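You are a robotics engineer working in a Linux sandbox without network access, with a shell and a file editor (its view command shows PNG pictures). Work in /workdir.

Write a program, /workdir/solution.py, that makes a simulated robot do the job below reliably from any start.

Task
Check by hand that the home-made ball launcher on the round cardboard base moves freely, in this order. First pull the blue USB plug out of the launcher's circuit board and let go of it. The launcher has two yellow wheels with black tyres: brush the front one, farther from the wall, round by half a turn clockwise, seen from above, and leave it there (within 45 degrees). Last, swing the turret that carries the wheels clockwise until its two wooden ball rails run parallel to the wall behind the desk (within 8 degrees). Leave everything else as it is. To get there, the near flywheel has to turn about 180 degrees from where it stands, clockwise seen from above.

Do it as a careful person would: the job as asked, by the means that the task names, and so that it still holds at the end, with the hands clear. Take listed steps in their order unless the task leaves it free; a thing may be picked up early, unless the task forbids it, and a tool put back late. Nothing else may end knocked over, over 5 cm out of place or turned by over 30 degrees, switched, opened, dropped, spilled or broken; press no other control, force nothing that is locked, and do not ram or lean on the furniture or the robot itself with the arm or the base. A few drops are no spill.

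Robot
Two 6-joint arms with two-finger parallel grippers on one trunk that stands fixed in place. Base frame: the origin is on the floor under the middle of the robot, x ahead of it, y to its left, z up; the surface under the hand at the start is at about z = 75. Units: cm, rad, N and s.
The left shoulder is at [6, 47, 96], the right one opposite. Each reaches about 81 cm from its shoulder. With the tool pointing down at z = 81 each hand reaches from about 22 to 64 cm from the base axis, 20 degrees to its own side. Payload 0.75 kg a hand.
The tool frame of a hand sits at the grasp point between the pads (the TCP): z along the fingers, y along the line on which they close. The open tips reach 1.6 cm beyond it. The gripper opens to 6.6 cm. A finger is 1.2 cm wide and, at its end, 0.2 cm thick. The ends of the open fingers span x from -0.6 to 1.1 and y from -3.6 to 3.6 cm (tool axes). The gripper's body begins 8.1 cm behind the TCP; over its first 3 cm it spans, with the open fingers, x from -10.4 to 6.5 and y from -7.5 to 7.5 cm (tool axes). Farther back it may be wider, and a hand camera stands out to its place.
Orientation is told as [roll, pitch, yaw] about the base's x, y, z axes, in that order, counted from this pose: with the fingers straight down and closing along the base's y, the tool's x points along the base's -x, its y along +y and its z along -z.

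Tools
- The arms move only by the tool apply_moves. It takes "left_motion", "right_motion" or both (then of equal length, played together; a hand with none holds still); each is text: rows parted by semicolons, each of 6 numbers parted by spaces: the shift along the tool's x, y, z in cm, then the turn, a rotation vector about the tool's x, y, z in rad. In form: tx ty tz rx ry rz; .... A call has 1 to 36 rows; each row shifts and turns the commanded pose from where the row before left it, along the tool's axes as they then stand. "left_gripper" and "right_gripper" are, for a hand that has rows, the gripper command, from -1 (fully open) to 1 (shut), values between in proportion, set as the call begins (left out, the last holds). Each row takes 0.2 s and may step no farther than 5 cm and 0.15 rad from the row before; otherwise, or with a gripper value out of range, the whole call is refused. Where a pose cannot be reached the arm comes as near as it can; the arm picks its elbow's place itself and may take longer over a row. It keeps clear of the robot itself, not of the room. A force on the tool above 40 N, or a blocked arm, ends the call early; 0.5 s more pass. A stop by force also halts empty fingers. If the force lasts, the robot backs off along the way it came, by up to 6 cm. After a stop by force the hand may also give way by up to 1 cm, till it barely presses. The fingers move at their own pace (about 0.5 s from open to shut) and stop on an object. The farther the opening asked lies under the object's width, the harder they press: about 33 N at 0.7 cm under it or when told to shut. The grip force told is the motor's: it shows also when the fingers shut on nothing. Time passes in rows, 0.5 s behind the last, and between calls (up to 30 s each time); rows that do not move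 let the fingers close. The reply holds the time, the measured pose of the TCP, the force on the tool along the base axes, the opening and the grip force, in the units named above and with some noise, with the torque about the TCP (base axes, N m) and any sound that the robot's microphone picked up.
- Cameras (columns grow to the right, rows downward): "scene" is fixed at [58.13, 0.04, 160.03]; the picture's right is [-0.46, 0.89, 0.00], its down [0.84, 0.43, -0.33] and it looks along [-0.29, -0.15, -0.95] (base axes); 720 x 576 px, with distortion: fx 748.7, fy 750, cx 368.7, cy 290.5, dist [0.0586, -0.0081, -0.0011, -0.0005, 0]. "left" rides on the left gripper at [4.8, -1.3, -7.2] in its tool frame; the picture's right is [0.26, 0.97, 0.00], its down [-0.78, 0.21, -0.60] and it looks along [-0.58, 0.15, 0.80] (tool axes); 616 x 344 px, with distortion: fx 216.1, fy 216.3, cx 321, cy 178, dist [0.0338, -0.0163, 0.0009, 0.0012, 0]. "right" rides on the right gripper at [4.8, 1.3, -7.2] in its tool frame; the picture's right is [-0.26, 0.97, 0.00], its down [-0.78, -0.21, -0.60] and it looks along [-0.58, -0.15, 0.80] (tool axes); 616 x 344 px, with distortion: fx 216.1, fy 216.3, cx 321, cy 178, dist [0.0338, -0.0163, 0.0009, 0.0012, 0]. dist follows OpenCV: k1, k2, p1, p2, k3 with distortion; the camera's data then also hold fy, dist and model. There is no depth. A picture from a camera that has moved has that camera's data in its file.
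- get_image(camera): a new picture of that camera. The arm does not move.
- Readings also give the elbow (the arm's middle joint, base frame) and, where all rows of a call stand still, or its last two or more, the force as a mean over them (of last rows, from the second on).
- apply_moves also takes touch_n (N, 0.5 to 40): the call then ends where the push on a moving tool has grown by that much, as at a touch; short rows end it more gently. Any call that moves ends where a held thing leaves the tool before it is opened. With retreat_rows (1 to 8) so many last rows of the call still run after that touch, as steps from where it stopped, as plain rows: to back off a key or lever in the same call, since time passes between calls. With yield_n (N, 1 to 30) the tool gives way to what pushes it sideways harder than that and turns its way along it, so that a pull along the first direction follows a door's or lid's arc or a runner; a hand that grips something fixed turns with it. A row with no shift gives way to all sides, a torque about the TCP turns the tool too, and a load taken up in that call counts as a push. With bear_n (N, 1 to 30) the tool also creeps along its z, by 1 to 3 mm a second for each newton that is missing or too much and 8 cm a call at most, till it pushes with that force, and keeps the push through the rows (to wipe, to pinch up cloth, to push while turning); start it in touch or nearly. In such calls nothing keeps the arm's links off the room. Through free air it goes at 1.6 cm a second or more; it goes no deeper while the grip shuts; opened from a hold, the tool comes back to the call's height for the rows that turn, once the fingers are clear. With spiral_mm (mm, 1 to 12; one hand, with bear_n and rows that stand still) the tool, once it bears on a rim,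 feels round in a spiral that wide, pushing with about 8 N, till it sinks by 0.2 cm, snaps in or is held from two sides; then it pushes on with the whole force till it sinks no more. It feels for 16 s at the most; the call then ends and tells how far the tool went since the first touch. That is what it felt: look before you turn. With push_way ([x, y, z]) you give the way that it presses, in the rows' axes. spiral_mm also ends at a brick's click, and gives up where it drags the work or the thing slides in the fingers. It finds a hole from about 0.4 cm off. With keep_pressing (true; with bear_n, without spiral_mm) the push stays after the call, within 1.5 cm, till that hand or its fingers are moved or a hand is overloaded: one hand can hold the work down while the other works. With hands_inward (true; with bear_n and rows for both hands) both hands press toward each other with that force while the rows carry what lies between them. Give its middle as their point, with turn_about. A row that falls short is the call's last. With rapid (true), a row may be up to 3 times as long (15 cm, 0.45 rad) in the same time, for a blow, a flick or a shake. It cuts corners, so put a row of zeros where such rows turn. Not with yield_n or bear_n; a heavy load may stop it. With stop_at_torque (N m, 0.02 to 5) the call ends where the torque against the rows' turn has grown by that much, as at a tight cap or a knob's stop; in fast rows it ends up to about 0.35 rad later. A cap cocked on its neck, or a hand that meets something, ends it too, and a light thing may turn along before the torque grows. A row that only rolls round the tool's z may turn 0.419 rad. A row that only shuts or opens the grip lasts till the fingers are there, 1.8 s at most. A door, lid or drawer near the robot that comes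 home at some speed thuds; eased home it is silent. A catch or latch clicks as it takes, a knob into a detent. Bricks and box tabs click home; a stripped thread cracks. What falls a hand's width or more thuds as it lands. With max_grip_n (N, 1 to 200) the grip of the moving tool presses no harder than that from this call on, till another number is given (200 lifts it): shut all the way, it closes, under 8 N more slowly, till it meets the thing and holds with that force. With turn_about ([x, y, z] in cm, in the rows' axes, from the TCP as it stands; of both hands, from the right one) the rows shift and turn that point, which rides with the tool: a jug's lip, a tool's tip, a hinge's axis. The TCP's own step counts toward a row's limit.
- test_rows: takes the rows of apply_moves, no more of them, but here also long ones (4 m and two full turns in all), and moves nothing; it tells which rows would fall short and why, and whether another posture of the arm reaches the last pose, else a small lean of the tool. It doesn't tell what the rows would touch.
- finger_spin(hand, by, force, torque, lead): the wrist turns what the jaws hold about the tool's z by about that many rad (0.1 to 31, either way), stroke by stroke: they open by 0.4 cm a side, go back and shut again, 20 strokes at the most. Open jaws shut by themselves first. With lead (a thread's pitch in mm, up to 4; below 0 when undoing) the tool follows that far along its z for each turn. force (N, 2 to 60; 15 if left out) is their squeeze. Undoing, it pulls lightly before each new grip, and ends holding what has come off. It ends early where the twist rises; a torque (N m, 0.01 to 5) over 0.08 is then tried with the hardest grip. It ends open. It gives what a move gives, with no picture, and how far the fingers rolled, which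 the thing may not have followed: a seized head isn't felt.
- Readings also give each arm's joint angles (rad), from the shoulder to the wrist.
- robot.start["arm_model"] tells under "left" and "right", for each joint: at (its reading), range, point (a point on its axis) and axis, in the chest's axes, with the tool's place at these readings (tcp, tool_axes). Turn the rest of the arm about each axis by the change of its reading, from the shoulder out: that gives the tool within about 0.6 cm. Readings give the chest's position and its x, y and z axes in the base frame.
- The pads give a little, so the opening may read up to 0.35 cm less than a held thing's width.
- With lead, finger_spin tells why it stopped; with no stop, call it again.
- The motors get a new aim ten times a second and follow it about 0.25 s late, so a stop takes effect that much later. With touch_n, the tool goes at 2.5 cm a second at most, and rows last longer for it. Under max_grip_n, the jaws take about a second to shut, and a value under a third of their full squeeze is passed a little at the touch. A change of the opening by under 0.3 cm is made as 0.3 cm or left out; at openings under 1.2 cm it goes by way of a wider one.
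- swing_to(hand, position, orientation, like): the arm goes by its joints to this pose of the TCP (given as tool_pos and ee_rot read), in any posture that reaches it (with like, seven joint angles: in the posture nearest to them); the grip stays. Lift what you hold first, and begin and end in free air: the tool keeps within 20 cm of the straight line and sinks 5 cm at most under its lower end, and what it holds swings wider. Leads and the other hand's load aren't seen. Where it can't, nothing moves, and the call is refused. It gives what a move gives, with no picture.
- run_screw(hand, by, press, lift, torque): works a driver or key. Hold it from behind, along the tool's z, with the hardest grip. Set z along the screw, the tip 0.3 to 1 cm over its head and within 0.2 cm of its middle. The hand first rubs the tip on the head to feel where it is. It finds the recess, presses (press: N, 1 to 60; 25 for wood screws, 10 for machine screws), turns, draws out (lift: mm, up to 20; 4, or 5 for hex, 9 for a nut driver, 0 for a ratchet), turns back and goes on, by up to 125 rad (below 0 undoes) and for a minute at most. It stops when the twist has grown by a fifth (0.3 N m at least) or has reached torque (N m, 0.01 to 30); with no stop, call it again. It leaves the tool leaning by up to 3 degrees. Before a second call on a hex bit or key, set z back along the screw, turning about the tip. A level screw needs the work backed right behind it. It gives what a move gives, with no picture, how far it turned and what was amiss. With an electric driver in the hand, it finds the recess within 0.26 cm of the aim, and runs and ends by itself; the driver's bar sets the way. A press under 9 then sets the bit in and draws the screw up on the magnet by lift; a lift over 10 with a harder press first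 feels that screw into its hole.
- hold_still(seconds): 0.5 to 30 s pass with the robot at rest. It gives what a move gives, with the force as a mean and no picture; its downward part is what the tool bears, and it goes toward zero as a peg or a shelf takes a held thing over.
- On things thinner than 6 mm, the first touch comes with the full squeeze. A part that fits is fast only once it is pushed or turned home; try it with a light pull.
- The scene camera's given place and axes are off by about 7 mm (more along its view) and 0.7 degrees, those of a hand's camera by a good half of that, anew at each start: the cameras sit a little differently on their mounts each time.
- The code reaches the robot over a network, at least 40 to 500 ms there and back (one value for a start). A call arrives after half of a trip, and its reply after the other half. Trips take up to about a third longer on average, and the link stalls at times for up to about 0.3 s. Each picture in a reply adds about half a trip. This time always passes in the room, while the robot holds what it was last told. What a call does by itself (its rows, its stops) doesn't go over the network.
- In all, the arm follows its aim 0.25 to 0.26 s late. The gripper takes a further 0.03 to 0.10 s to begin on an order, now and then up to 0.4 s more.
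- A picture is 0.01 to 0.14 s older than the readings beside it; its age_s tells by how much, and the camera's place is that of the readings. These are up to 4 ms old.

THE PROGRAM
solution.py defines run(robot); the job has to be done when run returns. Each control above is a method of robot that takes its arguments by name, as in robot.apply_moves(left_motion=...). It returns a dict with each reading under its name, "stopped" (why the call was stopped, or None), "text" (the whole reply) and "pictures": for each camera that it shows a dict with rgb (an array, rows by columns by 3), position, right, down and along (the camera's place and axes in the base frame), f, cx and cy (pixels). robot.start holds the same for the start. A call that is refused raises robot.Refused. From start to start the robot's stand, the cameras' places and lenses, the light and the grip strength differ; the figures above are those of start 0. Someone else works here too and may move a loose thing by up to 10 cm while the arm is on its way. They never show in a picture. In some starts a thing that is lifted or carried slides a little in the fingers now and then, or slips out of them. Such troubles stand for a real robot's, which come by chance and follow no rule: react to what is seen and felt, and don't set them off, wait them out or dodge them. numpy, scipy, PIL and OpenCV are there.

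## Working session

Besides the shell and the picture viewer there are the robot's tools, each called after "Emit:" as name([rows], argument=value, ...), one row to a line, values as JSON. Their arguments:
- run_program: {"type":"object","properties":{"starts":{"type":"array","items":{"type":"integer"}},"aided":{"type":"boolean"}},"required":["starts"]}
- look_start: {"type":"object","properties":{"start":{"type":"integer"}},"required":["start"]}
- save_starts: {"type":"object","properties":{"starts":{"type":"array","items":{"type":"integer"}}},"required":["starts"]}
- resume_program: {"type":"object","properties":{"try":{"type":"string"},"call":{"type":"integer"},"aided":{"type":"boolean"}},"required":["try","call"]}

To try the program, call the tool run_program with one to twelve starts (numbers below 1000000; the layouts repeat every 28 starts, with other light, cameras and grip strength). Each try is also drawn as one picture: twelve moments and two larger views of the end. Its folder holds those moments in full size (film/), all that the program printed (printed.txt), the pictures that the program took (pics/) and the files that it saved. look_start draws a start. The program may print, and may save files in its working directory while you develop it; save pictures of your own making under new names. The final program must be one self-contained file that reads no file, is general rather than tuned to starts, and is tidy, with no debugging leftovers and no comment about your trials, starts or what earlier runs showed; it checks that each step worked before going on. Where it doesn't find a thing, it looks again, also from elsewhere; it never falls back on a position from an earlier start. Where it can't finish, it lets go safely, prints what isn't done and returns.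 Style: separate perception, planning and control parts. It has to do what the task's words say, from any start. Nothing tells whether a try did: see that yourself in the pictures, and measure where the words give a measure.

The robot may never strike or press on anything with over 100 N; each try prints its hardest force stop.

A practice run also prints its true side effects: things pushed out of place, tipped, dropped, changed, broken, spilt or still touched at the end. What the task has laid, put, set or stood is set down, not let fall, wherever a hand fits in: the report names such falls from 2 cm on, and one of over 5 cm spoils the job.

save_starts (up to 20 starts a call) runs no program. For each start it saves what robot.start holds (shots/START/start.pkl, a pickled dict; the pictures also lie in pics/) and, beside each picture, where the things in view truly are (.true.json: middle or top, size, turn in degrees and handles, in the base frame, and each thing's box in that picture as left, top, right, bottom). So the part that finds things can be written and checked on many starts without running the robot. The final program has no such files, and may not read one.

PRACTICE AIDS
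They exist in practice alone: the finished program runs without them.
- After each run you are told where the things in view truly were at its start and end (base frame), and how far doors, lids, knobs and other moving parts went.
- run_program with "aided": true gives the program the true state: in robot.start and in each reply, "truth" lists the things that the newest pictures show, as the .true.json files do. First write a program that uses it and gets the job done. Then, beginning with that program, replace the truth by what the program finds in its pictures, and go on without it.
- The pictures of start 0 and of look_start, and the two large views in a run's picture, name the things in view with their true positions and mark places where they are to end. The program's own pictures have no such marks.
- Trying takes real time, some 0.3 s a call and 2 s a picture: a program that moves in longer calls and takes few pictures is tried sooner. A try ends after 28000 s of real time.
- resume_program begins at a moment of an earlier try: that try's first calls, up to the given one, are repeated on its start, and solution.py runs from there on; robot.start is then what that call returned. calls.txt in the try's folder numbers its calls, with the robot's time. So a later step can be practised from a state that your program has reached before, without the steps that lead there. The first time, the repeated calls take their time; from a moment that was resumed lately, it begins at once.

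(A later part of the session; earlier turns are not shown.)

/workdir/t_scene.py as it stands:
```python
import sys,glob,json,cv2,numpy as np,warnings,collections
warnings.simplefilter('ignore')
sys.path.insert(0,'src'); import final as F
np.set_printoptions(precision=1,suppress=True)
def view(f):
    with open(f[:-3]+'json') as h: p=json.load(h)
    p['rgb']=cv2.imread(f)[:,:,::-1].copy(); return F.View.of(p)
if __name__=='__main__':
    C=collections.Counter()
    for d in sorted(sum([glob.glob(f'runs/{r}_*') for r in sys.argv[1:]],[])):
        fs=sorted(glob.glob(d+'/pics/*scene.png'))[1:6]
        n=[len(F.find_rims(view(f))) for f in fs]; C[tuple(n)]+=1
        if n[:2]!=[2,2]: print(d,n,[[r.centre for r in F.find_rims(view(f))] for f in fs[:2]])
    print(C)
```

View /workdir/runs/057_start83/film.png

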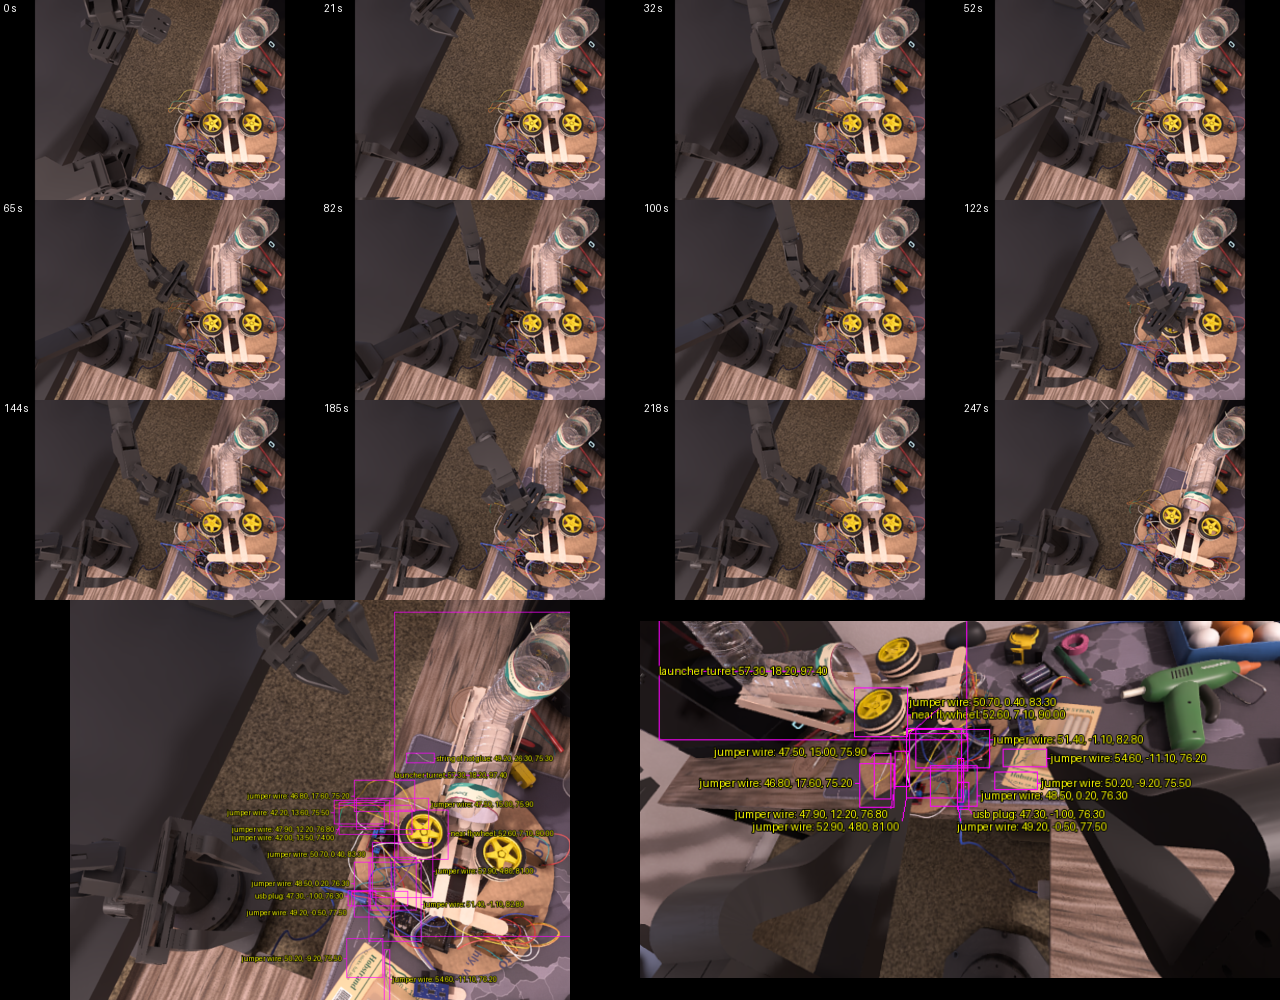

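```bash
cd /workdir; cp src/final.py src/final_v7.py; python t_scene.py 056 057; grep -l "Could not" runs/05[67]_*/printed.txt; python t_tidy.py 2>/dev/null | head -20
```

```text
runs/056_start1111 [1, 1, 1, 1, 1] [[array([52.6,  4.7, 89.9])], [array([52.6,  4.7, 89.9])]]
runs/056_start17 [1, 1, 1, 1, 1] [[array([53.7,  5.8, 90.3])], [array([53.7,  5.8, 90.3])]]
runs/056_start303 [1, 1, 1, 1, 1] [[array([52.2,  4.5, 90.8])], [array([52.2,  4.5, 90.8])]]
runs/056_start48 [1, 1, 1, 1, 1] [[array([54.2,  3.8, 90.5])], [array([54.2,  3.8, 90.5])]]
runs/056_start65 [1, 1, 1, 1, 1] [[array([48.8, -0.2, 90.4])], [array([48.8, -0.2, 90.4])]]
runs/056_start9 [1, 1, 1, 1, 1] [[array([47.8,  0. , 90.9])], [array([47.8, -0. , 90.9])]]
runs/057_start82 [1, 1, 1, 1, 1] [[array([53. ,  5. , 89.6])], [array([53. ,  5. , 89.6])]]
runs/057_start83 [3, 2, 2, 2, 2] [[array([52.9,  4.8, 90.6]), array([62.9,  8.5, 90.9]), array([66.3, 29.3, 75.9])], [array([52.9,  4.8, 90.6]), array([62.9,  8.5, 90.9])]]
Counter({(2, 2, 2, 2, 2): 12, (1, 1, 1, 1, 1): 7, (3, 2, 2, 2, 2): 1})
used once: ['run']
longest line 116
done 883
```

Emit:
run_program(starts=[84,85,86,87,88,89,1590,27091,350092,480093,760094,910095])

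```text
start 84: the program ran to its end; ended at 251 s after 126 calls; force stops 0; side effects: none; picture: runs/058_start84/film.png
truly, at the start (base frame, cm): usb plug middle [45.3, -5.9, 76.7], turned -90.0 degrees; near flywheel middle [48.1, 0.1, 90.0], turned to -0.0 degrees (shut 0.0, open 360.0); launcher turret middle [49.3, 12.1, 97.4], turned to 20.0 degrees (shut 0.0, open 30.0); jumper wire middle [42.9, 6.5, 76.6]; far flywheel middle [58.0, 3.6, 90.2], turned to -0.0 degrees (shut 0.0, open 360.0); jumper wire middle [42.5, 10.1, 75.9]; jumper wire middle [47.9, -0.2, 81.0]; jumper wire middle [37.3, 7.7, 74.6]; jumper wire middle [41.8, 12.7, 75.2]; jumper wire middle [46.5, -5.7, 83.3]; jumper wire middle [37.0, 8.6, 74.1]; jumper wire middle [47.0, -6.9, 83.2]; jumper wire middle [43.6, -1.9, 75.8]; jumper wire middle [44.2, -5.0, 77.6]; AA battery middle [52.4, 13.8, 76.6], turned -92.0 degrees; jumper wire middle [43.4, -4.9, 76.3]
truly, at the end (base frame, cm): usb plug middle [42.2, -6.0, 76.2], turned -94.0 degrees; near flywheel middle [47.5, 2.1, 90.0], turned to -168.4 degrees (shut 0.0, open 360.0); launcher turret middle [52.4, 13.2, 97.4], turned to 2.1 degrees (shut 0.0, open 30.0); jumper wire middle [45.6, -4.5, 83.3]; jumper wire middle [46.3, -6.0, 82.8]; jumper wire middle [41.8, 12.7, 75.2]; jumper wire middle [37.0, 7.2, 75.3]; jumper wire middle [42.5, 10.0, 75.9]; string of hot glue middle [44.2, 21.3, 75.3], turned -90.0 degrees; jumper wire middle [36.9, 8.5, 74.0]; jumper wire middle [42.8, 6.8, 76.6]; jumper wire middle [44.1, -5.5, 77.5]; jumper wire middle [45.1, -14.2, 75.5]; jumper wire middle [43.4, -4.9, 76.3]; jumper wire middle [47.8, -0.2, 81.0]; jumper wire middle [49.5, -16.1, 76.2]
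truly, parts that move: near flywheel turns from 0 (shut) to 360 (open) degrees: -0 at the start, -168.4 to 0.8 on the way, -168.4 at the end; launcher turret turns from 0 (shut) to 30 (open) degrees: 20 at the start, 2.1 to 21.2 on the way, 2.1 at the end; far flywheel turns from 0 (shut) to 360 (open) degrees: -0 at the start, -0.5 to -0 on the way, -0.5 at the end
Done: the plug is out, the wheel has turned by 168 degrees and the rails lie 1 degrees off the wall's line.

start 85: the program ran to its end; ended at 200 s after 120 calls; force stops 0; side effects: none; picture: runs/058_start85/film.png
truly, at the start (base frame, cm): usb plug middle [50.3, -5.9, 76.7], turned -90.0 degrees; near flywheel middle [53.1, 0.1, 90.0], turned to -0.0 degrees (shut 0.0, open 360.0); launcher turret middle [54.3, 12.1, 97.4], turned to 20.0 degrees (shut 0.0, open 30.0); jumper wire middle [42.3, 7.7, 74.6]; jumper wire middle [42.0, 8.6, 74.1]; jumper wire middle [51.5, -5.6, 83.3]; jumper wire middle [47.9, 6.5, 76.6]; jumper wire middle [47.5, 10.1, 75.9]; jumper wire middle [52.0, -6.9, 83.2]; jumper wire middle [52.9, -0.2, 81.0]; jumper wire middle [46.8, 12.7, 75.2]; jumper wire middle [49.2, -5.0, 77.6]; jumper wire middle [48.6, -1.9, 75.8]; far flywheel middle [63.0, 3.7, 90.2], turned to -0.0 degrees (shut 0.0, open 360.0); jumper wire middle [48.4, -4.9, 76.3]; jumper wire middle [50.2, -14.2, 75.5]
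truly, at the end (base frame, cm): usb plug middle [46.7, -5.6, 76.2], turned -91.0 degrees; near flywheel middle [52.4, 2.2, 90.0], turned to -174.5 degrees (shut 0.0, open 360.0); launcher turret middle [57.2, 13.2, 97.4], turned to 3.1 degrees (shut 0.0, open 30.0); jumper wire middle [50.5, -4.5, 83.3]; jumper wire middle [51.2, -5.9, 82.8]; jumper wire middle [46.9, 13.2, 75.3]; string of hot glue middle [49.2, 21.3, 75.3], turned -90.0 degrees; jumper wire middle [47.4, 10.2, 75.9]; jumper wire middle [42.2, 8.0, 74.6]; jumper wire middle [41.9, 8.9, 74.1]; jumper wire middle [47.8, 6.4, 76.6]; jumper wire middle [48.9, -5.1, 77.5]; jumper wire middle [49.8, -14.1, 75.5]; jumper wire middle [48.1, -4.6, 76.2]; jumper wire middle [52.7, -0.1, 81.0]; jumper wire middle [54.2, -16.0, 76.2]
truly, parts that move: near flywheel turns from 0 (shut) to 360 (open) degrees: -0 at the start, -174.5 to 2.6 on the way, -174.5 at the end; launcher turret turns from 0 (shut) to 30 (open) degrees: 20 at the start, 3.1 to 20.9 on the way, 3.1 at the end; far flywheel turns from 0 (shut) to 360 (open) degrees: -0 at the start, -0.1 to -0 on the way, -0.1 at the end
Done: the plug is out, the wheel has turned by 174 degrees and the rails lie 2 degrees off the wall's line.

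start 86: the program ran to its end; ended at 259 s after 138 calls; force stops 0; side effects: none; picture: runs/058_start86/film.png
truly, at the start (base frame, cm): usb plug middle [50.3, -0.9, 76.7], turned -90.0 degrees; near flywheel middle [53.1, 5.1, 90.0], turned to -0.0 degrees (shut 0.0, open 360.0); launcher turret middle [54.3, 17.1, 97.4], turned to 20.0 degrees (shut 0.0, open 30.0); jumper wire middle [42.3, 12.7, 74.6]; jumper wire middle [42.0, 13.6, 74.1]; jumper wire middle [47.9, 11.5, 76.6]; jumper wire middle [47.5, 15.1, 75.9]; jumper wire middle [51.5, -0.7, 83.3]; jumper wire middle [46.8, 17.7, 75.2]; jumper wire middle [52.9, 4.8, 81.0]; jumper wire middle [52.0, -1.9, 83.2]; far flywheel middle [63.0, 8.6, 90.2], turned to -0.0 degrees (shut 0.0, open 360.0); jumper wire middle [48.6, 3.1, 75.8]; jumper wire middle [49.2, 0.0, 77.6]; jumper wire middle [48.4, 0.1, 76.3]; AA battery middle [57.4, 18.8, 76.6], turned -92.0 degrees
truly, at the end (base frame, cm): usb plug middle [47.4, -1.2, 76.2], turned -96.0 degrees; near flywheel middle [52.7, 7.1, 90.0], turned to -174.0 degrees (shut 0.0, open 360.0); launcher turret middle [57.4, 18.3, 97.4], turned to 2.9 degrees (shut 0.0, open 30.0); jumper wire middle [50.9, 0.5, 83.3]; jumper wire middle [51.6, -1.0, 82.9]; jumper wire middle [46.9, 17.6, 75.2]; jumper wire middle [42.3, 12.5, 74.9]; jumper wire middle [47.6, 15.1, 75.9]; string of hot glue middle [49.2, 26.3, 75.3], turned -90.0 degrees; jumper wire middle [42.1, 13.6, 74.0]; jumper wire middle [48.0, 11.7, 76.6]; jumper wire middle [49.4, -0.5, 77.5]; jumper wire middle [50.4, -9.1, 75.7]; jumper wire middle [48.5, 0.1, 76.3]; jumper wire middle [53.1, 4.9, 81.0]; jumper wire middle [54.8, -11.0, 76.5]
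truly, parts that move: near flywheel turns from 0 (shut) to 360 (open) degrees: -0 at the start, -174.1 to 0.1 on the way, -174 at the end; launcher turret turns from 0 (shut) to 30 (open) degrees: 20 at the start, 2.9 to 22.7 on the way, 2.9 at the end; far flywheel turns from 0 (shut) to 360 (open) degrees: -0 at the start, -1.7 to -0 on the way, -1.6 at the end
Done: the plug is out, the wheel has turned by 173 degrees and the rails lie 2 degrees off the wall's line.

start 87: the program ran to its end; ended at 217 s after 115 calls; force stops 0; side effects: none; picture: runs/058_start87/film.png
truly, at the start (base frame, cm): usb plug middle [45.3, -5.9, 76.7], turned -90.0 degrees; near flywheel middle [48.1, 0.1, 90.0], turned to -0.0 degrees (shut 0.0, open 360.0); launcher turret middle [49.3, 12.1, 97.4], turned to 20.0 degrees (shut 0.0, open 30.0); jumper wire middle [46.5, -5.7, 83.3]; jumper wire middle [47.9, -0.2, 81.0]; jumper wire middle [42.9, 6.5, 76.6]; far flywheel middle [58.0, 3.6, 90.2], turned to -0.0 degrees (shut 0.0, open 360.0); jumper wire middle [47.0, -6.9, 83.2]; jumper wire middle [42.5, 10.1, 75.9]; jumper wire middle [37.3, 7.7, 74.6]; jumper wire middle [37.0, 8.6, 74.1]; jumper wire middle [41.8, 12.7, 75.2]; jumper wire middle [44.2, -5.0, 77.6]; jumper wire middle [43.6, -1.9, 75.8]; jumper wire middle [43.4, -4.9, 76.3]; AA battery middle [52.4, 13.8, 76.6], turned -92.0 degrees
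truly, at the end (base frame, cm): usb plug middle [42.1, -6.2, 76.2], turned -96.0 degrees; near flywheel middle [47.4, 2.1, 90.0], turned to -171.7 degrees (shut 0.0, open 360.0); launcher turret middle [52.3, 13.1, 97.4], turned to 2.4 degrees (shut 0.0, open 30.0); jumper wire middle [45.5, -4.6, 83.3]; jumper wire middle [46.2, -6.1, 82.8]; jumper wire middle [36.9, 7.4, 75.6]; jumper wire middle [41.7, 12.6, 75.2]; jumper wire middle [42.4, 10.0, 75.9]; string of hot glue middle [44.2, 21.3, 75.3], turned -90.0 degrees; jumper wire middle [36.9, 8.6, 74.0]; jumper wire middle [42.7, 6.6, 76.8]; jumper wire middle [44.0, -5.5, 77.5]; jumper wire middle [45.0, -14.3, 75.5]; jumper wire middle [43.3, -4.9, 76.3]; jumper wire middle [47.7, -0.3, 81.0]; jumper wire middle [49.3, -16.1, 76.2]
truly, parts that move: near flywheel turns from 0 (shut) to 360 (open) degrees: -0 at the start, -171.9 to 0.5 on the way, -171.7 at the end; launcher turret turns from 0 (shut) to 30 (open) degrees: 20 at the start, 2.4 to 20.5 on the way, 2.4 at the end; far flywheel turns from 0 (shut) to 360 (open) degrees: -0 at the start, -0.1 to 0.1 on the way, 0.1 at the end
Done: the plug is out, the wheel has turned by 170 degrees and the rails lie 1 degrees off the wall's line.

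start 88: the program ran to its end; ended at 194 s after 116 calls; force stops 0; side effects: none; picture: runs/058_start88/film.png
truly, at the start (base frame, cm): usb plug middle [50.3, -5.9, 76.7], turned -90.0 degrees; near flywheel middle [53.1, 0.1, 90.0], turned to -0.0 degrees (shut 0.0, open 360.0); launcher turret middle [54.3, 12.1, 97.4], turned to 20.0 degrees (shut 0.0, open 30.0); jumper wire middle [42.3, 7.7, 74.6]; jumper wire middle [42.0, 8.6, 74.1]; jumper wire middle [47.5, 10.1, 75.9]; jumper wire middle [46.8, 12.7, 75.2]; jumper wire middle [47.9, 6.5, 76.6]; jumper wire middle [52.9, -0.2, 81.0]; jumper wire middle [51.5, -5.7, 83.3]; jumper wire middle [52.0, -6.9, 83.2]; far flywheel middle [63.0, 3.6, 90.2], turned to -0.0 degrees (shut 0.0, open 360.0); jumper wire middle [48.6, -1.9, 75.8]; jumper wire middle [49.2, -5.0, 77.6]; jumper wire middle [48.4, -4.9, 76.3]; AA battery middle [57.4, 13.8, 76.6], turned -92.0 degrees
truly, at the end (base frame, cm): usb plug middle [47.3, -5.8, 76.3], turned -92.0 degrees; near flywheel middle [52.5, 2.1, 90.0], turned to -172.6 degrees (shut 0.0, open 360.0); launcher turret middle [57.4, 13.2, 97.4], turned to 2.0 degrees (shut 0.0, open 30.0); jumper wire middle [50.7, -4.6, 83.3]; jumper wire middle [51.4, -6.1, 82.8]; jumper wire middle [47.0, 13.2, 75.3]; jumper wire middle [47.5, 10.0, 75.9]; string of hot glue middle [49.2, 21.3, 75.3], turned -90.0 degrees; jumper wire middle [42.2, 7.6, 74.6]; jumper wire middle [42.0, 8.6, 74.0]; jumper wire middle [47.9, 6.4, 76.6]; jumper wire middle [49.2, -5.5, 77.5]; jumper wire middle [50.2, -14.3, 75.5]; jumper wire middle [48.4, -4.9, 76.3]; jumper wire middle [52.9, -0.2, 81.0]; jumper wire middle [54.6, -16.1, 76.2]
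truly, parts that move: near flywheel turns from 0 (shut) to 360 (open) degrees: -0 at the start, -172.6 to 0.4 on the way, -172.6 at the end; launcher turret turns from 0 (shut) to 30 (open) degrees: 20 at the start, 2 to 20.5 on the way, 2 at the end; far flywheel turns from 0 (shut) to 360 (open) degrees: -0 at the start, -0.2 to -0 on the way, -0.2 at the end
Done: the plug is out, the wheel has turned by 172 degrees and the rails lie 1 degrees off the wall's line.

start 89: the program ran to its end; ended at 250 s after 134 calls; force stops 0; side effects: none; picture: runs/058_start89/film.png
truly, at the start (base frame, cm): usb plug middle [50.3, -0.9, 76.7], turned -90.0 degrees; near flywheel middle [53.1, 5.1, 90.0], turned to -0.0 degrees (shut 0.0, open 360.0); launcher turret middle [54.3, 17.1, 97.4], turned to 20.0 degrees (shut 0.0, open 30.0); jumper wire middle [52.0, -1.9, 83.2]; jumper wire middle [51.5, -0.6, 83.3]; jumper wire middle [50.2, -9.2, 75.5]; jumper wire middle [54.6, -11.0, 76.2]; hot glue stick middle [56.8, -18.8, 76.3], turned -16.0 degrees; hot glue stick middle [57.1, -17.7, 76.3], turned -16.0 degrees; hot glue stick middle [57.4, -16.5, 76.3], turned -16.0 degrees; opened glue stick pack middle [57.5, -15.1, 76.0], turned -106.0 degrees; jumper wire middle [49.2, 0.0, 77.6]; jumper wire middle [48.4, 0.1, 76.3]; sensor lead middle [57.9, -3.6, 77.9]; sensor lead middle [58.2, -3.6, 78.0]; sensor lead middle [58.4, -3.6, 78.0]
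truly, at the end (base frame, cm): usb plug middle [47.0, -0.7, 76.3], turned -91.0 degrees; near flywheel middle [52.5, 7.0, 90.0], turned to -174.0 degrees (shut 0.0, open 360.0); launcher turret middle [57.3, 18.1, 97.4], turned to 2.5 degrees (shut 0.0, open 30.0); jumper wire middle [50.7, 0.4, 83.3]; jumper wire middle [51.4, -1.1, 82.8]; jumper wire middle [46.8, 17.6, 75.2]; jumper wire middle [42.1, 12.1, 75.0]; jumper wire middle [47.5, 15.0, 75.9]; string of hot glue middle [49.2, 26.3, 75.3], turned -90.0 degrees; jumper wire middle [41.9, 13.5, 74.0]; jumper wire middle [49.1, -0.5, 77.5]; jumper wire middle [47.8, 11.4, 76.6]; jumper wire middle [50.2, -9.3, 75.5]; jumper wire middle [48.4, 0.0, 76.3]; jumper wire middle [52.8, 4.7, 81.0]; jumper wire middle [54.5, -11.2, 76.2]
truly, parts that move: near flywheel turns from 0 (shut) to 360 (open) degrees: -0 at the start, -174.1 to 0.4 on the way, -174 at the end; launcher turret turns from 0 (shut) to 30 (open) degrees: 20 at the start, 2.5 to 20.9 on the way, 2.5 at the end; far flywheel turns from 0 (shut) to 360 (open) degrees: -0 at the start, -0.9 to -0 on the way, -0.8 at the end
Done: the plug is out, the wheel has turned by 174 degrees and the rails lie 1 degrees off the wall's line.

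start 1590: the program ran to its end; ended at 270 s after 137 calls; force stops 0; side effects: none; picture: runs/058_start1590/film.png
truly, at the start (base frame, cm): usb plug middle [50.3, -0.9, 76.7], turned -90.0 degrees; near flywheel middle [53.1, 5.1, 90.0], turned to -0.0 degrees (shut 0.0, open 360.0); launcher turret middle [54.3, 17.1, 97.4], turned to 20.0 degrees (shut 0.0, open 30.0); jumper wire middle [52.0, -1.9, 83.2]; jumper wire middle [51.5, -0.7, 83.3]; jumper wire middle [50.2, -9.2, 75.5]; jumper wire middle [54.6, -11.1, 76.2]; hot glue stick middle [56.8, -18.9, 76.3], turned -16.0 degrees; hot glue stick middle [57.1, -17.7, 76.3], turned -16.0 degrees; hot glue stick middle [57.4, -16.5, 76.3], turned -16.0 degrees; jumper wire middle [49.2, 0.0, 77.6]; opened glue stick pack middle [57.4, -15.1, 76.0], turned -106.0 degrees; jumper wire middle [48.4, 0.1, 76.3]; sensor lead middle [57.9, -3.6, 77.9]; sensor lead middle [58.2, -3.6, 78.0]; jumper wire middle [52.9, 4.8, 81.0]
truly, at the end (base frame, cm): usb plug middle [47.2, -1.2, 76.2], turned -96.0 degrees; near flywheel middle [52.4, 7.0, 90.0], turned to -173.8 degrees (shut 0.0, open 360.0); launcher turret middle [57.3, 18.1, 97.4], turned to 2.6 degrees (shut 0.0, open 30.0); jumper wire middle [50.5, 0.4, 83.3]; jumper wire middle [51.2, -1.1, 82.8]; jumper wire middle [41.9, 12.4, 75.5]; jumper wire middle [46.8, 17.6, 75.2]; jumper wire middle [47.4, 15.0, 75.9]; jumper wire middle [49.9, -9.2, 76.0]; string of hot glue middle [49.2, 26.3, 75.3], turned -90.0 degrees; jumper wire middle [41.8, 13.3, 74.0]; jumper wire middle [49.0, -0.5, 77.5]; jumper wire middle [47.7, 11.4, 76.8]; jumper wire middle [48.2, 0.2, 76.2]; jumper wire middle [52.7, 4.7, 81.0]; jumper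 wire middle [54.3, -11.2, 76.3]
truly, parts that move: near flywheel turns from 0 (shut) to 360 (open) degrees: -0 at the start, -173.8 to -0 on the way, -173.8 at the end; launcher turret turns from 0 (shut) to 30 (open) degrees: 20 at the start, 2.6 to 21.3 on the way, 2.6 at the end; far flywheel turns from 0 (shut) to 360 (open) degrees: -0 at the start, -1 to -0 on the way, -1 at the end
Done: the plug is out, the wheel has turned by 173 degrees and the rails lie 1 degrees off the wall's line.

start 27091: the program ran to its end; ended at 225 s after 134 calls; force stops 0; side effects: none; picture: runs/058_start27091/film.png
truly, at the start (base frame, cm): usb plug middle [50.3, -0.9, 76.7], turned -90.0 degrees; near flywheel middle [53.1, 5.1, 90.0], turned to -0.0 degrees (shut 0.0, open 360.0); launcher turret middle [54.3, 17.1, 97.4], turned to 20.0 degrees (shut 0.0, open 30.0); jumper wire middle [42.3, 12.7, 74.6]; jumper wire middle [42.0, 13.6, 74.1]; jumper wire middle [47.9, 11.5, 76.6]; jumper wire middle [52.0, -1.9, 83.2]; jumper wire middle [51.5, -0.6, 83.3]; jumper wire middle [47.5, 15.1, 75.9]; jumper wire middle [46.8, 17.7, 75.2]; jumper wire middle [52.9, 4.8, 81.0]; jumper wire middle [50.2, -9.2, 75.5]; jumper wire middle [48.6, 3.1, 75.8]; jumper wire middle [49.2, 0.0, 77.6]; jumper wire middle [48.4, 0.1, 76.3]; far flywheel middle [63.0, 8.7, 90.2], turned to -0.0 degrees (shut 0.0, open 360.0)
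truly, at the end (base frame, cm): usb plug middle [47.2, -1.2, 76.2], turned -96.0 degrees; near flywheel middle [52.4, 7.0, 90.0], turned to -178.7 degrees (shut 0.0, open 360.0); launcher turret middle [57.3, 18.1, 97.4], turned to 2.7 degrees (shut 0.0, open 30.0); jumper wire middle [50.6, 0.3, 83.3]; jumper wire middle [51.2, -1.1, 82.8]; jumper wire middle [47.2, 18.7, 75.3]; string of hot glue middle [49.2, 26.3, 75.3], turned -90.0 degrees; jumper wire middle [47.4, 15.0, 75.9]; jumper wire middle [42.2, 12.7, 74.6]; jumper wire middle [41.9, 13.6, 74.0]; jumper wire middle [49.0, -0.6, 77.5]; jumper wire middle [47.8, 11.5, 76.6]; jumper wire middle [50.0, -9.3, 75.5]; jumper wire middle [48.3, 0.1, 76.2]; jumper wire middle [52.7, 4.7, 81.0]; jumper wire middle [54.3, -11.2, 76.2]
truly, parts that move: near flywheel turns from 0 (shut) to 360 (open) degrees: -0 at the start, -178.7 to -0 on the way, -178.7 at the end; launcher turret turns from 0 (shut) to 30 (open) degrees: 20 at the start, 2.7 to 20.7 on the way, 2.7 at the end; far flywheel turns from 0 (shut) to 360 (open) degrees: -0 at the start, -0.3 to -0 on the way, -0.3 at the end
Done: the plug is out, the wheel has turned by 179 degrees and the rails lie 1 degrees off the wall's line.

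start 350092: the program ran to its end; ended at 217 s after 132 calls; force stops 0; side effects: none; picture: runs/058_start350092/film.png
truly, at the start (base frame, cm): usb plug middle [50.3, -0.9, 76.7], turned -90.0 degrees; near flywheel middle [53.1, 5.1, 90.0], turned to -0.0 degrees (shut 0.0, open 360.0); launcher turret middle [54.3, 17.1, 97.4], turned to 20.0 degrees (shut 0.0, open 30.0); jumper wire middle [52.0, -1.9, 83.2]; jumper wire middle [51.5, -0.6, 83.3]; jumper wire middle [50.2, -9.2, 75.5]; jumper wire middle [49.2, 0.0, 77.6]; jumper wire middle [48.4, 0.1, 76.3]; jumper wire middle [54.6, -11.0, 76.2]; jumper wire middle [52.9, 4.8, 81.0]; jumper wire middle [48.6, 3.1, 75.8]; hot glue stick middle [56.8, -18.8, 76.3], turned -16.0 degrees; hot glue stick middle [57.1, -17.7, 76.3], turned -16.0 degrees; sensor lead middle [57.9, -3.6, 77.9]; hot glue stick middle [57.4, -16.5, 76.3], turned -16.0 degrees; sensor lead middle [58.2, -3.6, 78.0]
truly, at the end (base frame, cm): usb plug middle [47.2, -0.6, 76.3], turned -89.0 degrees; near flywheel middle [52.5, 7.1, 90.0], turned to -173.2 degrees (shut 0.0, open 360.0); launcher turret middle [57.3, 18.2, 97.4], turned to 2.5 degrees (shut 0.0, open 30.0); jumper wire middle [50.7, 0.4, 83.3]; jumper wire middle [51.4, -1.1, 82.8]; jumper wire middle [46.8, 17.7, 75.2]; jumper wire middle [47.5, 15.0, 75.9]; jumper wire middle [42.1, 12.6, 74.7]; string of hot glue middle [49.2, 26.3, 75.3], turned -90.0 degrees; jumper wire middle [42.0, 13.6, 74.0]; jumper wire middle [49.1, -0.3, 77.5]; jumper wire middle [47.8, 11.5, 76.6]; jumper wire middle [50.1, -9.3, 75.5]; jumper wire middle [48.3, 0.1, 76.2]; jumper wire middle [52.8, 4.8, 81.0]; jumper wire middle [54.5, -11.1, 76.2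]
truly, parts that move: near flywheel turns from 0 (shut) to 360 (open) degrees: -0 at the start, -173.3 to 0.2 on the way, -173.2 at the end; launcher turret turns from 0 (shut) to 30 (open) degrees: 20 at the start, 2.5 to 21.6 on the way, 2.5 at the end; far flywheel turns from 0 (shut) to 360 (open) degrees: -0 at the start, -0.9 to -0 on the way, -0.9 at the end
Done: the plug is out, the wheel has turned by 172 degrees and the rails lie 2 degrees off the wall's line.

start 480093: the program ran to its end; ended at 252 s after 150 calls; force stops 0; side effects: none; picture: runs/058_start480093/film.png
truly, at the start (base frame, cm): usb plug middle [50.3, -0.9, 76.7], turned -90.0 degrees; near flywheel middle [53.1, 5.1, 90.0], turned to -0.0 degrees (shut 0.0, open 360.0); launcher turret middle [54.3, 17.1, 97.4], turned to 20.0 degrees (shut 0.0, open 30.0); jumper wire middle [42.3, 12.7, 74.6]; jumper wire middle [51.5, -0.7, 83.3]; jumper wire middle [47.9, 11.5, 76.6]; jumper wire middle [42.0, 13.6, 74.1]; jumper wire middle [52.9, 4.8, 81.0]; jumper wire middle [47.5, 15.1, 75.9]; jumper wire middle [52.0, -1.9, 83.2]; jumper wire middle [46.8, 17.7, 75.2]; jumper wire middle [49.2, 0.0, 77.6]; jumper wire middle [48.6, 3.1, 75.8]; jumper wire middle [48.4, 0.1, 76.3]; far flywheel middle [63.0, 8.6, 90.2], turned to -0.0 degrees (shut 0.0, open 360.0); AA battery middle [57.4, 18.8, 76.6], turned -92.0 degrees
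truly, at the end (base frame, cm): usb plug middle [47.0, -1.1, 76.2], turned -94.0 degrees; near flywheel middle [52.4, 7.0, 90.0], turned to -168.1 degrees (shut 0.0, open 360.0); launcher turret middle [57.2, 18.1, 97.4], turned to 2.8 degrees (shut 0.0, open 30.0); jumper wire middle [50.5, 0.4, 83.3]; jumper wire middle [51.2, -1.1, 82.8]; jumper wire middle [46.8, 17.6, 75.2]; jumper wire middle [41.9, 12.0, 75.4]; jumper wire middle [47.4, 15.0, 75.9]; jumper wire middle [41.8, 13.5, 74.1]; jumper wire middle [48.9, -0.5, 77.5]; jumper wire middle [49.9, -9.2, 75.5]; jumper wire middle [47.7, 11.6, 76.6]; jumper wire middle [48.2, 0.2, 76.3]; jumper wire middle [52.7, 4.7, 81.0]; jumper wire middle [54.2, -11.2, 76.2]; jumper wire middle [48.4, 3.1, 75.8]
truly, parts that move: near flywheel turns from 0 (shut) to 360 (open) degrees: -0 at the start, -168.1 to -0 on the way, -168.1 at the end; launcher turret turns from 0 (shut) to 30 (open) degrees: 20 at the start, 2.8 to 21.5 on the way, 2.8 at the end; far flywheel turns from 0 (shut) to 360 (open) degrees: -0 at the start, -0.3 to -0 on the way, -0.3 at the end
Done: the plug is out, the wheel has turned by 167 degrees and the rails lie 1 degrees off the wall's line.

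start 760094: the program ran to its end; ended at 193 s after 117 calls; force stops 0; side effects: none; picture: runs/058_start760094/film.png
truly, at the start (base frame, cm): usb plug middle [45.3, -5.9, 76.7], turned -90.0 degrees; near flywheel middle [48.1, 0.1, 90.0], turned to -0.0 degrees (shut 0.0, open 360.0); launcher turret middle [49.3, 12.1, 97.4], turned to 20.0 degrees (shut 0.0, open 30.0); jumper wire middle [47.0, -6.9, 83.2]; jumper wire middle [46.5, -5.7, 83.3]; jumper wire middle [45.2, -14.2, 75.5]; jumper wire middle [37.3, 7.7, 74.6]; jumper wire middle [47.9, -0.2, 81.0]; jumper wire middle [49.6, -16.1, 76.2]; jumper wire middle [42.9, 6.5, 76.6]; hot glue stick middle [51.8, -23.9, 76.3], turned -16.0 degrees; jumper wire middle [37.0, 8.6, 74.1]; hot glue stick middle [52.1, -22.7, 76.3], turned -16.0 degrees; jumper wire middle [42.5, 10.1, 75.9]; hot glue stick middle [52.4, -21.5, 76.3], turned -16.0 degrees; far flywheel middle [58.0, 3.6, 90.2], turned to -0.0 degrees (shut 0.0, open 360.0)
truly, at the end (base frame, cm): usb plug middle [42.1, -6.1, 76.2], turned -95.0 degrees; near flywheel middle [47.4, 2.1, 90.0], turned to -176.4 degrees (shut 0.0, open 360.0); launcher turret middle [52.2, 13.2, 97.4], turned to 3.1 degrees (shut 0.0, open 30.0); jumper wire middle [45.4, -4.5, 83.3]; jumper wire middle [46.1, -6.0, 82.8]; jumper wire middle [37.0, 8.6, 75.6]; jumper wire middle [41.7, 12.7, 75.2]; jumper wire middle [42.4, 10.2, 75.9]; string of hot glue middle [44.2, 21.3, 75.3], turned -90.0 degrees; jumper wire middle [36.9, 8.7, 74.0]; jumper wire middle [42.7, 7.2, 76.8]; jumper wire middle [43.9, -5.3, 77.5]; jumper wire middle [44.8, -14.1, 75.5]; jumper wire middle [43.1, -4.7, 76.2]; jumper wire middle [47.6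, -0.1, 81.0]; jumper wire middle [49.1, -16.0, 76.2]
truly, parts that move: near flywheel turns from 0 (shut) to 360 (open) degrees: -0 at the start, -176.4 to 2.3 on the way, -176.4 at the end; launcher turret turns from 0 (shut) to 30 (open) degrees: 20 at the start, 3.1 to 21.2 on the way, 3.1 at the end; far flywheel turns from 0 (shut) to 360 (open) degrees: -0 at the start, -0.3 to -0 on the way, -0.3 at the end
Done: the plug is out, the wheel has turned by 175 degrees and the rails lie 2 degrees off the wall's line.

start 910095: the program ran to its end; ended at 245 s after 133 calls; force stops 0; side effects: none; picture: runs/058_start910095/film.png
truly, at the start (base frame, cm): usb plug middle [50.3, -0.9, 76.7], turned -90.0 degrees; near flywheel middle [53.1, 5.1, 90.0], turned to -0.0 degrees (shut 0.0, open 360.0); launcher turret middle [54.3, 17.1, 97.4], turned to 20.0 degrees (shut 0.0, open 30.0); jumper wire middle [52.0, -1.9, 83.2]; jumper wire middle [51.5, -0.6, 83.3]; jumper wire middle [50.2, -9.2, 75.5]; hot glue stick middle [56.8, -18.8, 76.3], turned -16.0 degrees; jumper wire middle [54.6, -11.0, 76.2]; hot glue stick middle [57.1, -17.7, 76.3], turned -16.0 degrees; hot glue stick middle [57.4, -16.5, 76.3], turned -16.0 degrees; opened glue stick pack middle [57.5, -15.1, 76.0], turned -106.0 degrees; jumper wire middle [49.2, 0.0, 77.6]; jumper wire middle [48.4, 0.1, 76.3]; sensor lead middle [57.9, -3.6, 77.9]; sensor lead middle [58.2, -3.6, 78.0]; sensor lead middle [58.4, -3.6, 78.0]
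truly, at the end (base frame, cm): usb plug middle [47.3, -0.7, 76.3], turned -89.0 degrees; near flywheel middle [52.6, 7.3, 90.0], turned to -166.8 degrees (shut 0.0, open 360.0); launcher turret middle [57.5, 18.3, 97.4], turned to 1.5 degrees (shut 0.0, open 30.0); jumper wire middle [50.7, 0.5, 83.3]; jumper wire middle [51.4, -1.0, 82.8]; jumper wire middle [46.8, 17.7, 75.2]; jumper wire middle [47.5, 15.1, 75.9]; string of hot glue middle [49.2, 26.3, 75.3], turned -90.0 degrees; jumper wire middle [42.1, 12.0, 75.1]; jumper wire middle [42.0, 13.6, 74.0]; jumper wire middle [49.2, -0.4, 77.5]; jumper wire middle [47.9, 11.5, 76.6]; jumper wire middle [50.2, -9.2, 75.5]; jumper wire middle [48.4, 0.2, 76.3]; jumper wire middle [52.9, 4.8, 81.0]; jumper wire middle [54.6, -11.0, 76.3]
truly, parts that move: near flywheel turns from 0 (shut) to 360 (open) degrees: -0 at the start, -166.8 to 0.1 on the way, -166.8 at the end; launcher turret turns from 0 (shut) to 30 (open) degrees: 20 at the start, 1.5 to 21.1 on the way, 1.5 at the end; far flywheel turns from 0 (shut) to 360 (open) degrees: -0 at the start, -0.7 to -0 on the way, -0.7 at the end
Done: the plug is out, the wheel has turned by 166 degrees and the rails lie 1 degrees off the wall's line.
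```

```bash
cd /workdir; cmp solution.py src/final.py && echo same; grep -nE "open\(|pickle|truth|imread|imwrite|start [0-9]|runs/" solution.py; grep -L "^Done" runs/05[678]_*/printed.txt; grep -l "Could not" runs/05[678]_*/printed.txt; grep -n "#" solution.py | grep -v "# ---"
```

```text
same
19:# The launcher's shape. Heights count from the top of the near wheel. Turret axes: from the
20:# turret's pivot, x from the near wheel to the far one. Base axes: x along the plug, inward.
23:NEAR_WHEEL = np.array([-7.06, -0.47, 0.0])      # turret axes
24:WHEEL_TO_WHEEL = np.array([10.5, 0.0, 0.2])     # turret axes
25:CROSSBAR = np.array([-7.9, -9.07, -3.25])       # turret axes: free end of the rails' crossbar
26:PLUG = np.array([-9.3, -8.8, -14.65])           # base axes: middle of the seated plug
27:PLUG_TOP = 0.55                                 # over its middle
28:BARE_CARDBOARD = np.array([-8.6, 7.0, -15.65])  # base axes: left of the motor driver
31:# The gripper's shape, in tool axes.
32:FINGERTIP = np.array([-0.47, 0.0, 1.25])        # lowest corner of the shut, tilted fingers
34:# Outline of the finger nearer to the camera and of the other: x of the end's upper corner,
35:# slope of the edge behind it, x of the lower corner, slope of the edge behind that.
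65:# Perception
126:    enough = np.minimum(0.42 * np.maximum(red, green) + 6, 68)      # bright light washes it out
355:# Planning
359:# A wire that is pinched with the plug ties it to the board. Coming down this far to the left, one
360:# finger passes outside the red wire, which then rides over it, and the other inside the green one.
471:# Control
477:JOINT_STIFFNESS = np.array([450.0, 220.0, 265.0, 80.0, 300.0, 40.0])    # N m / rad
478:TIP_STIFFNESS = 8.0     # N / cm, upward
666:# The job
673:EASY_BEND = 0.85            # a straighter arm moves jerkily and misreads forces
674:STROKE = 38 * DEG           # well under the spokes' spacing, so that turns can be counted
675:WHEEL_GOAL = 174 * DEG      # the turret's swing adds to it as seen from above
676:SHORT_OF_WALL = 0.5 * DEG   # the turret's end stop lies just beyond
689:    # Looking
789:    # Acting
```

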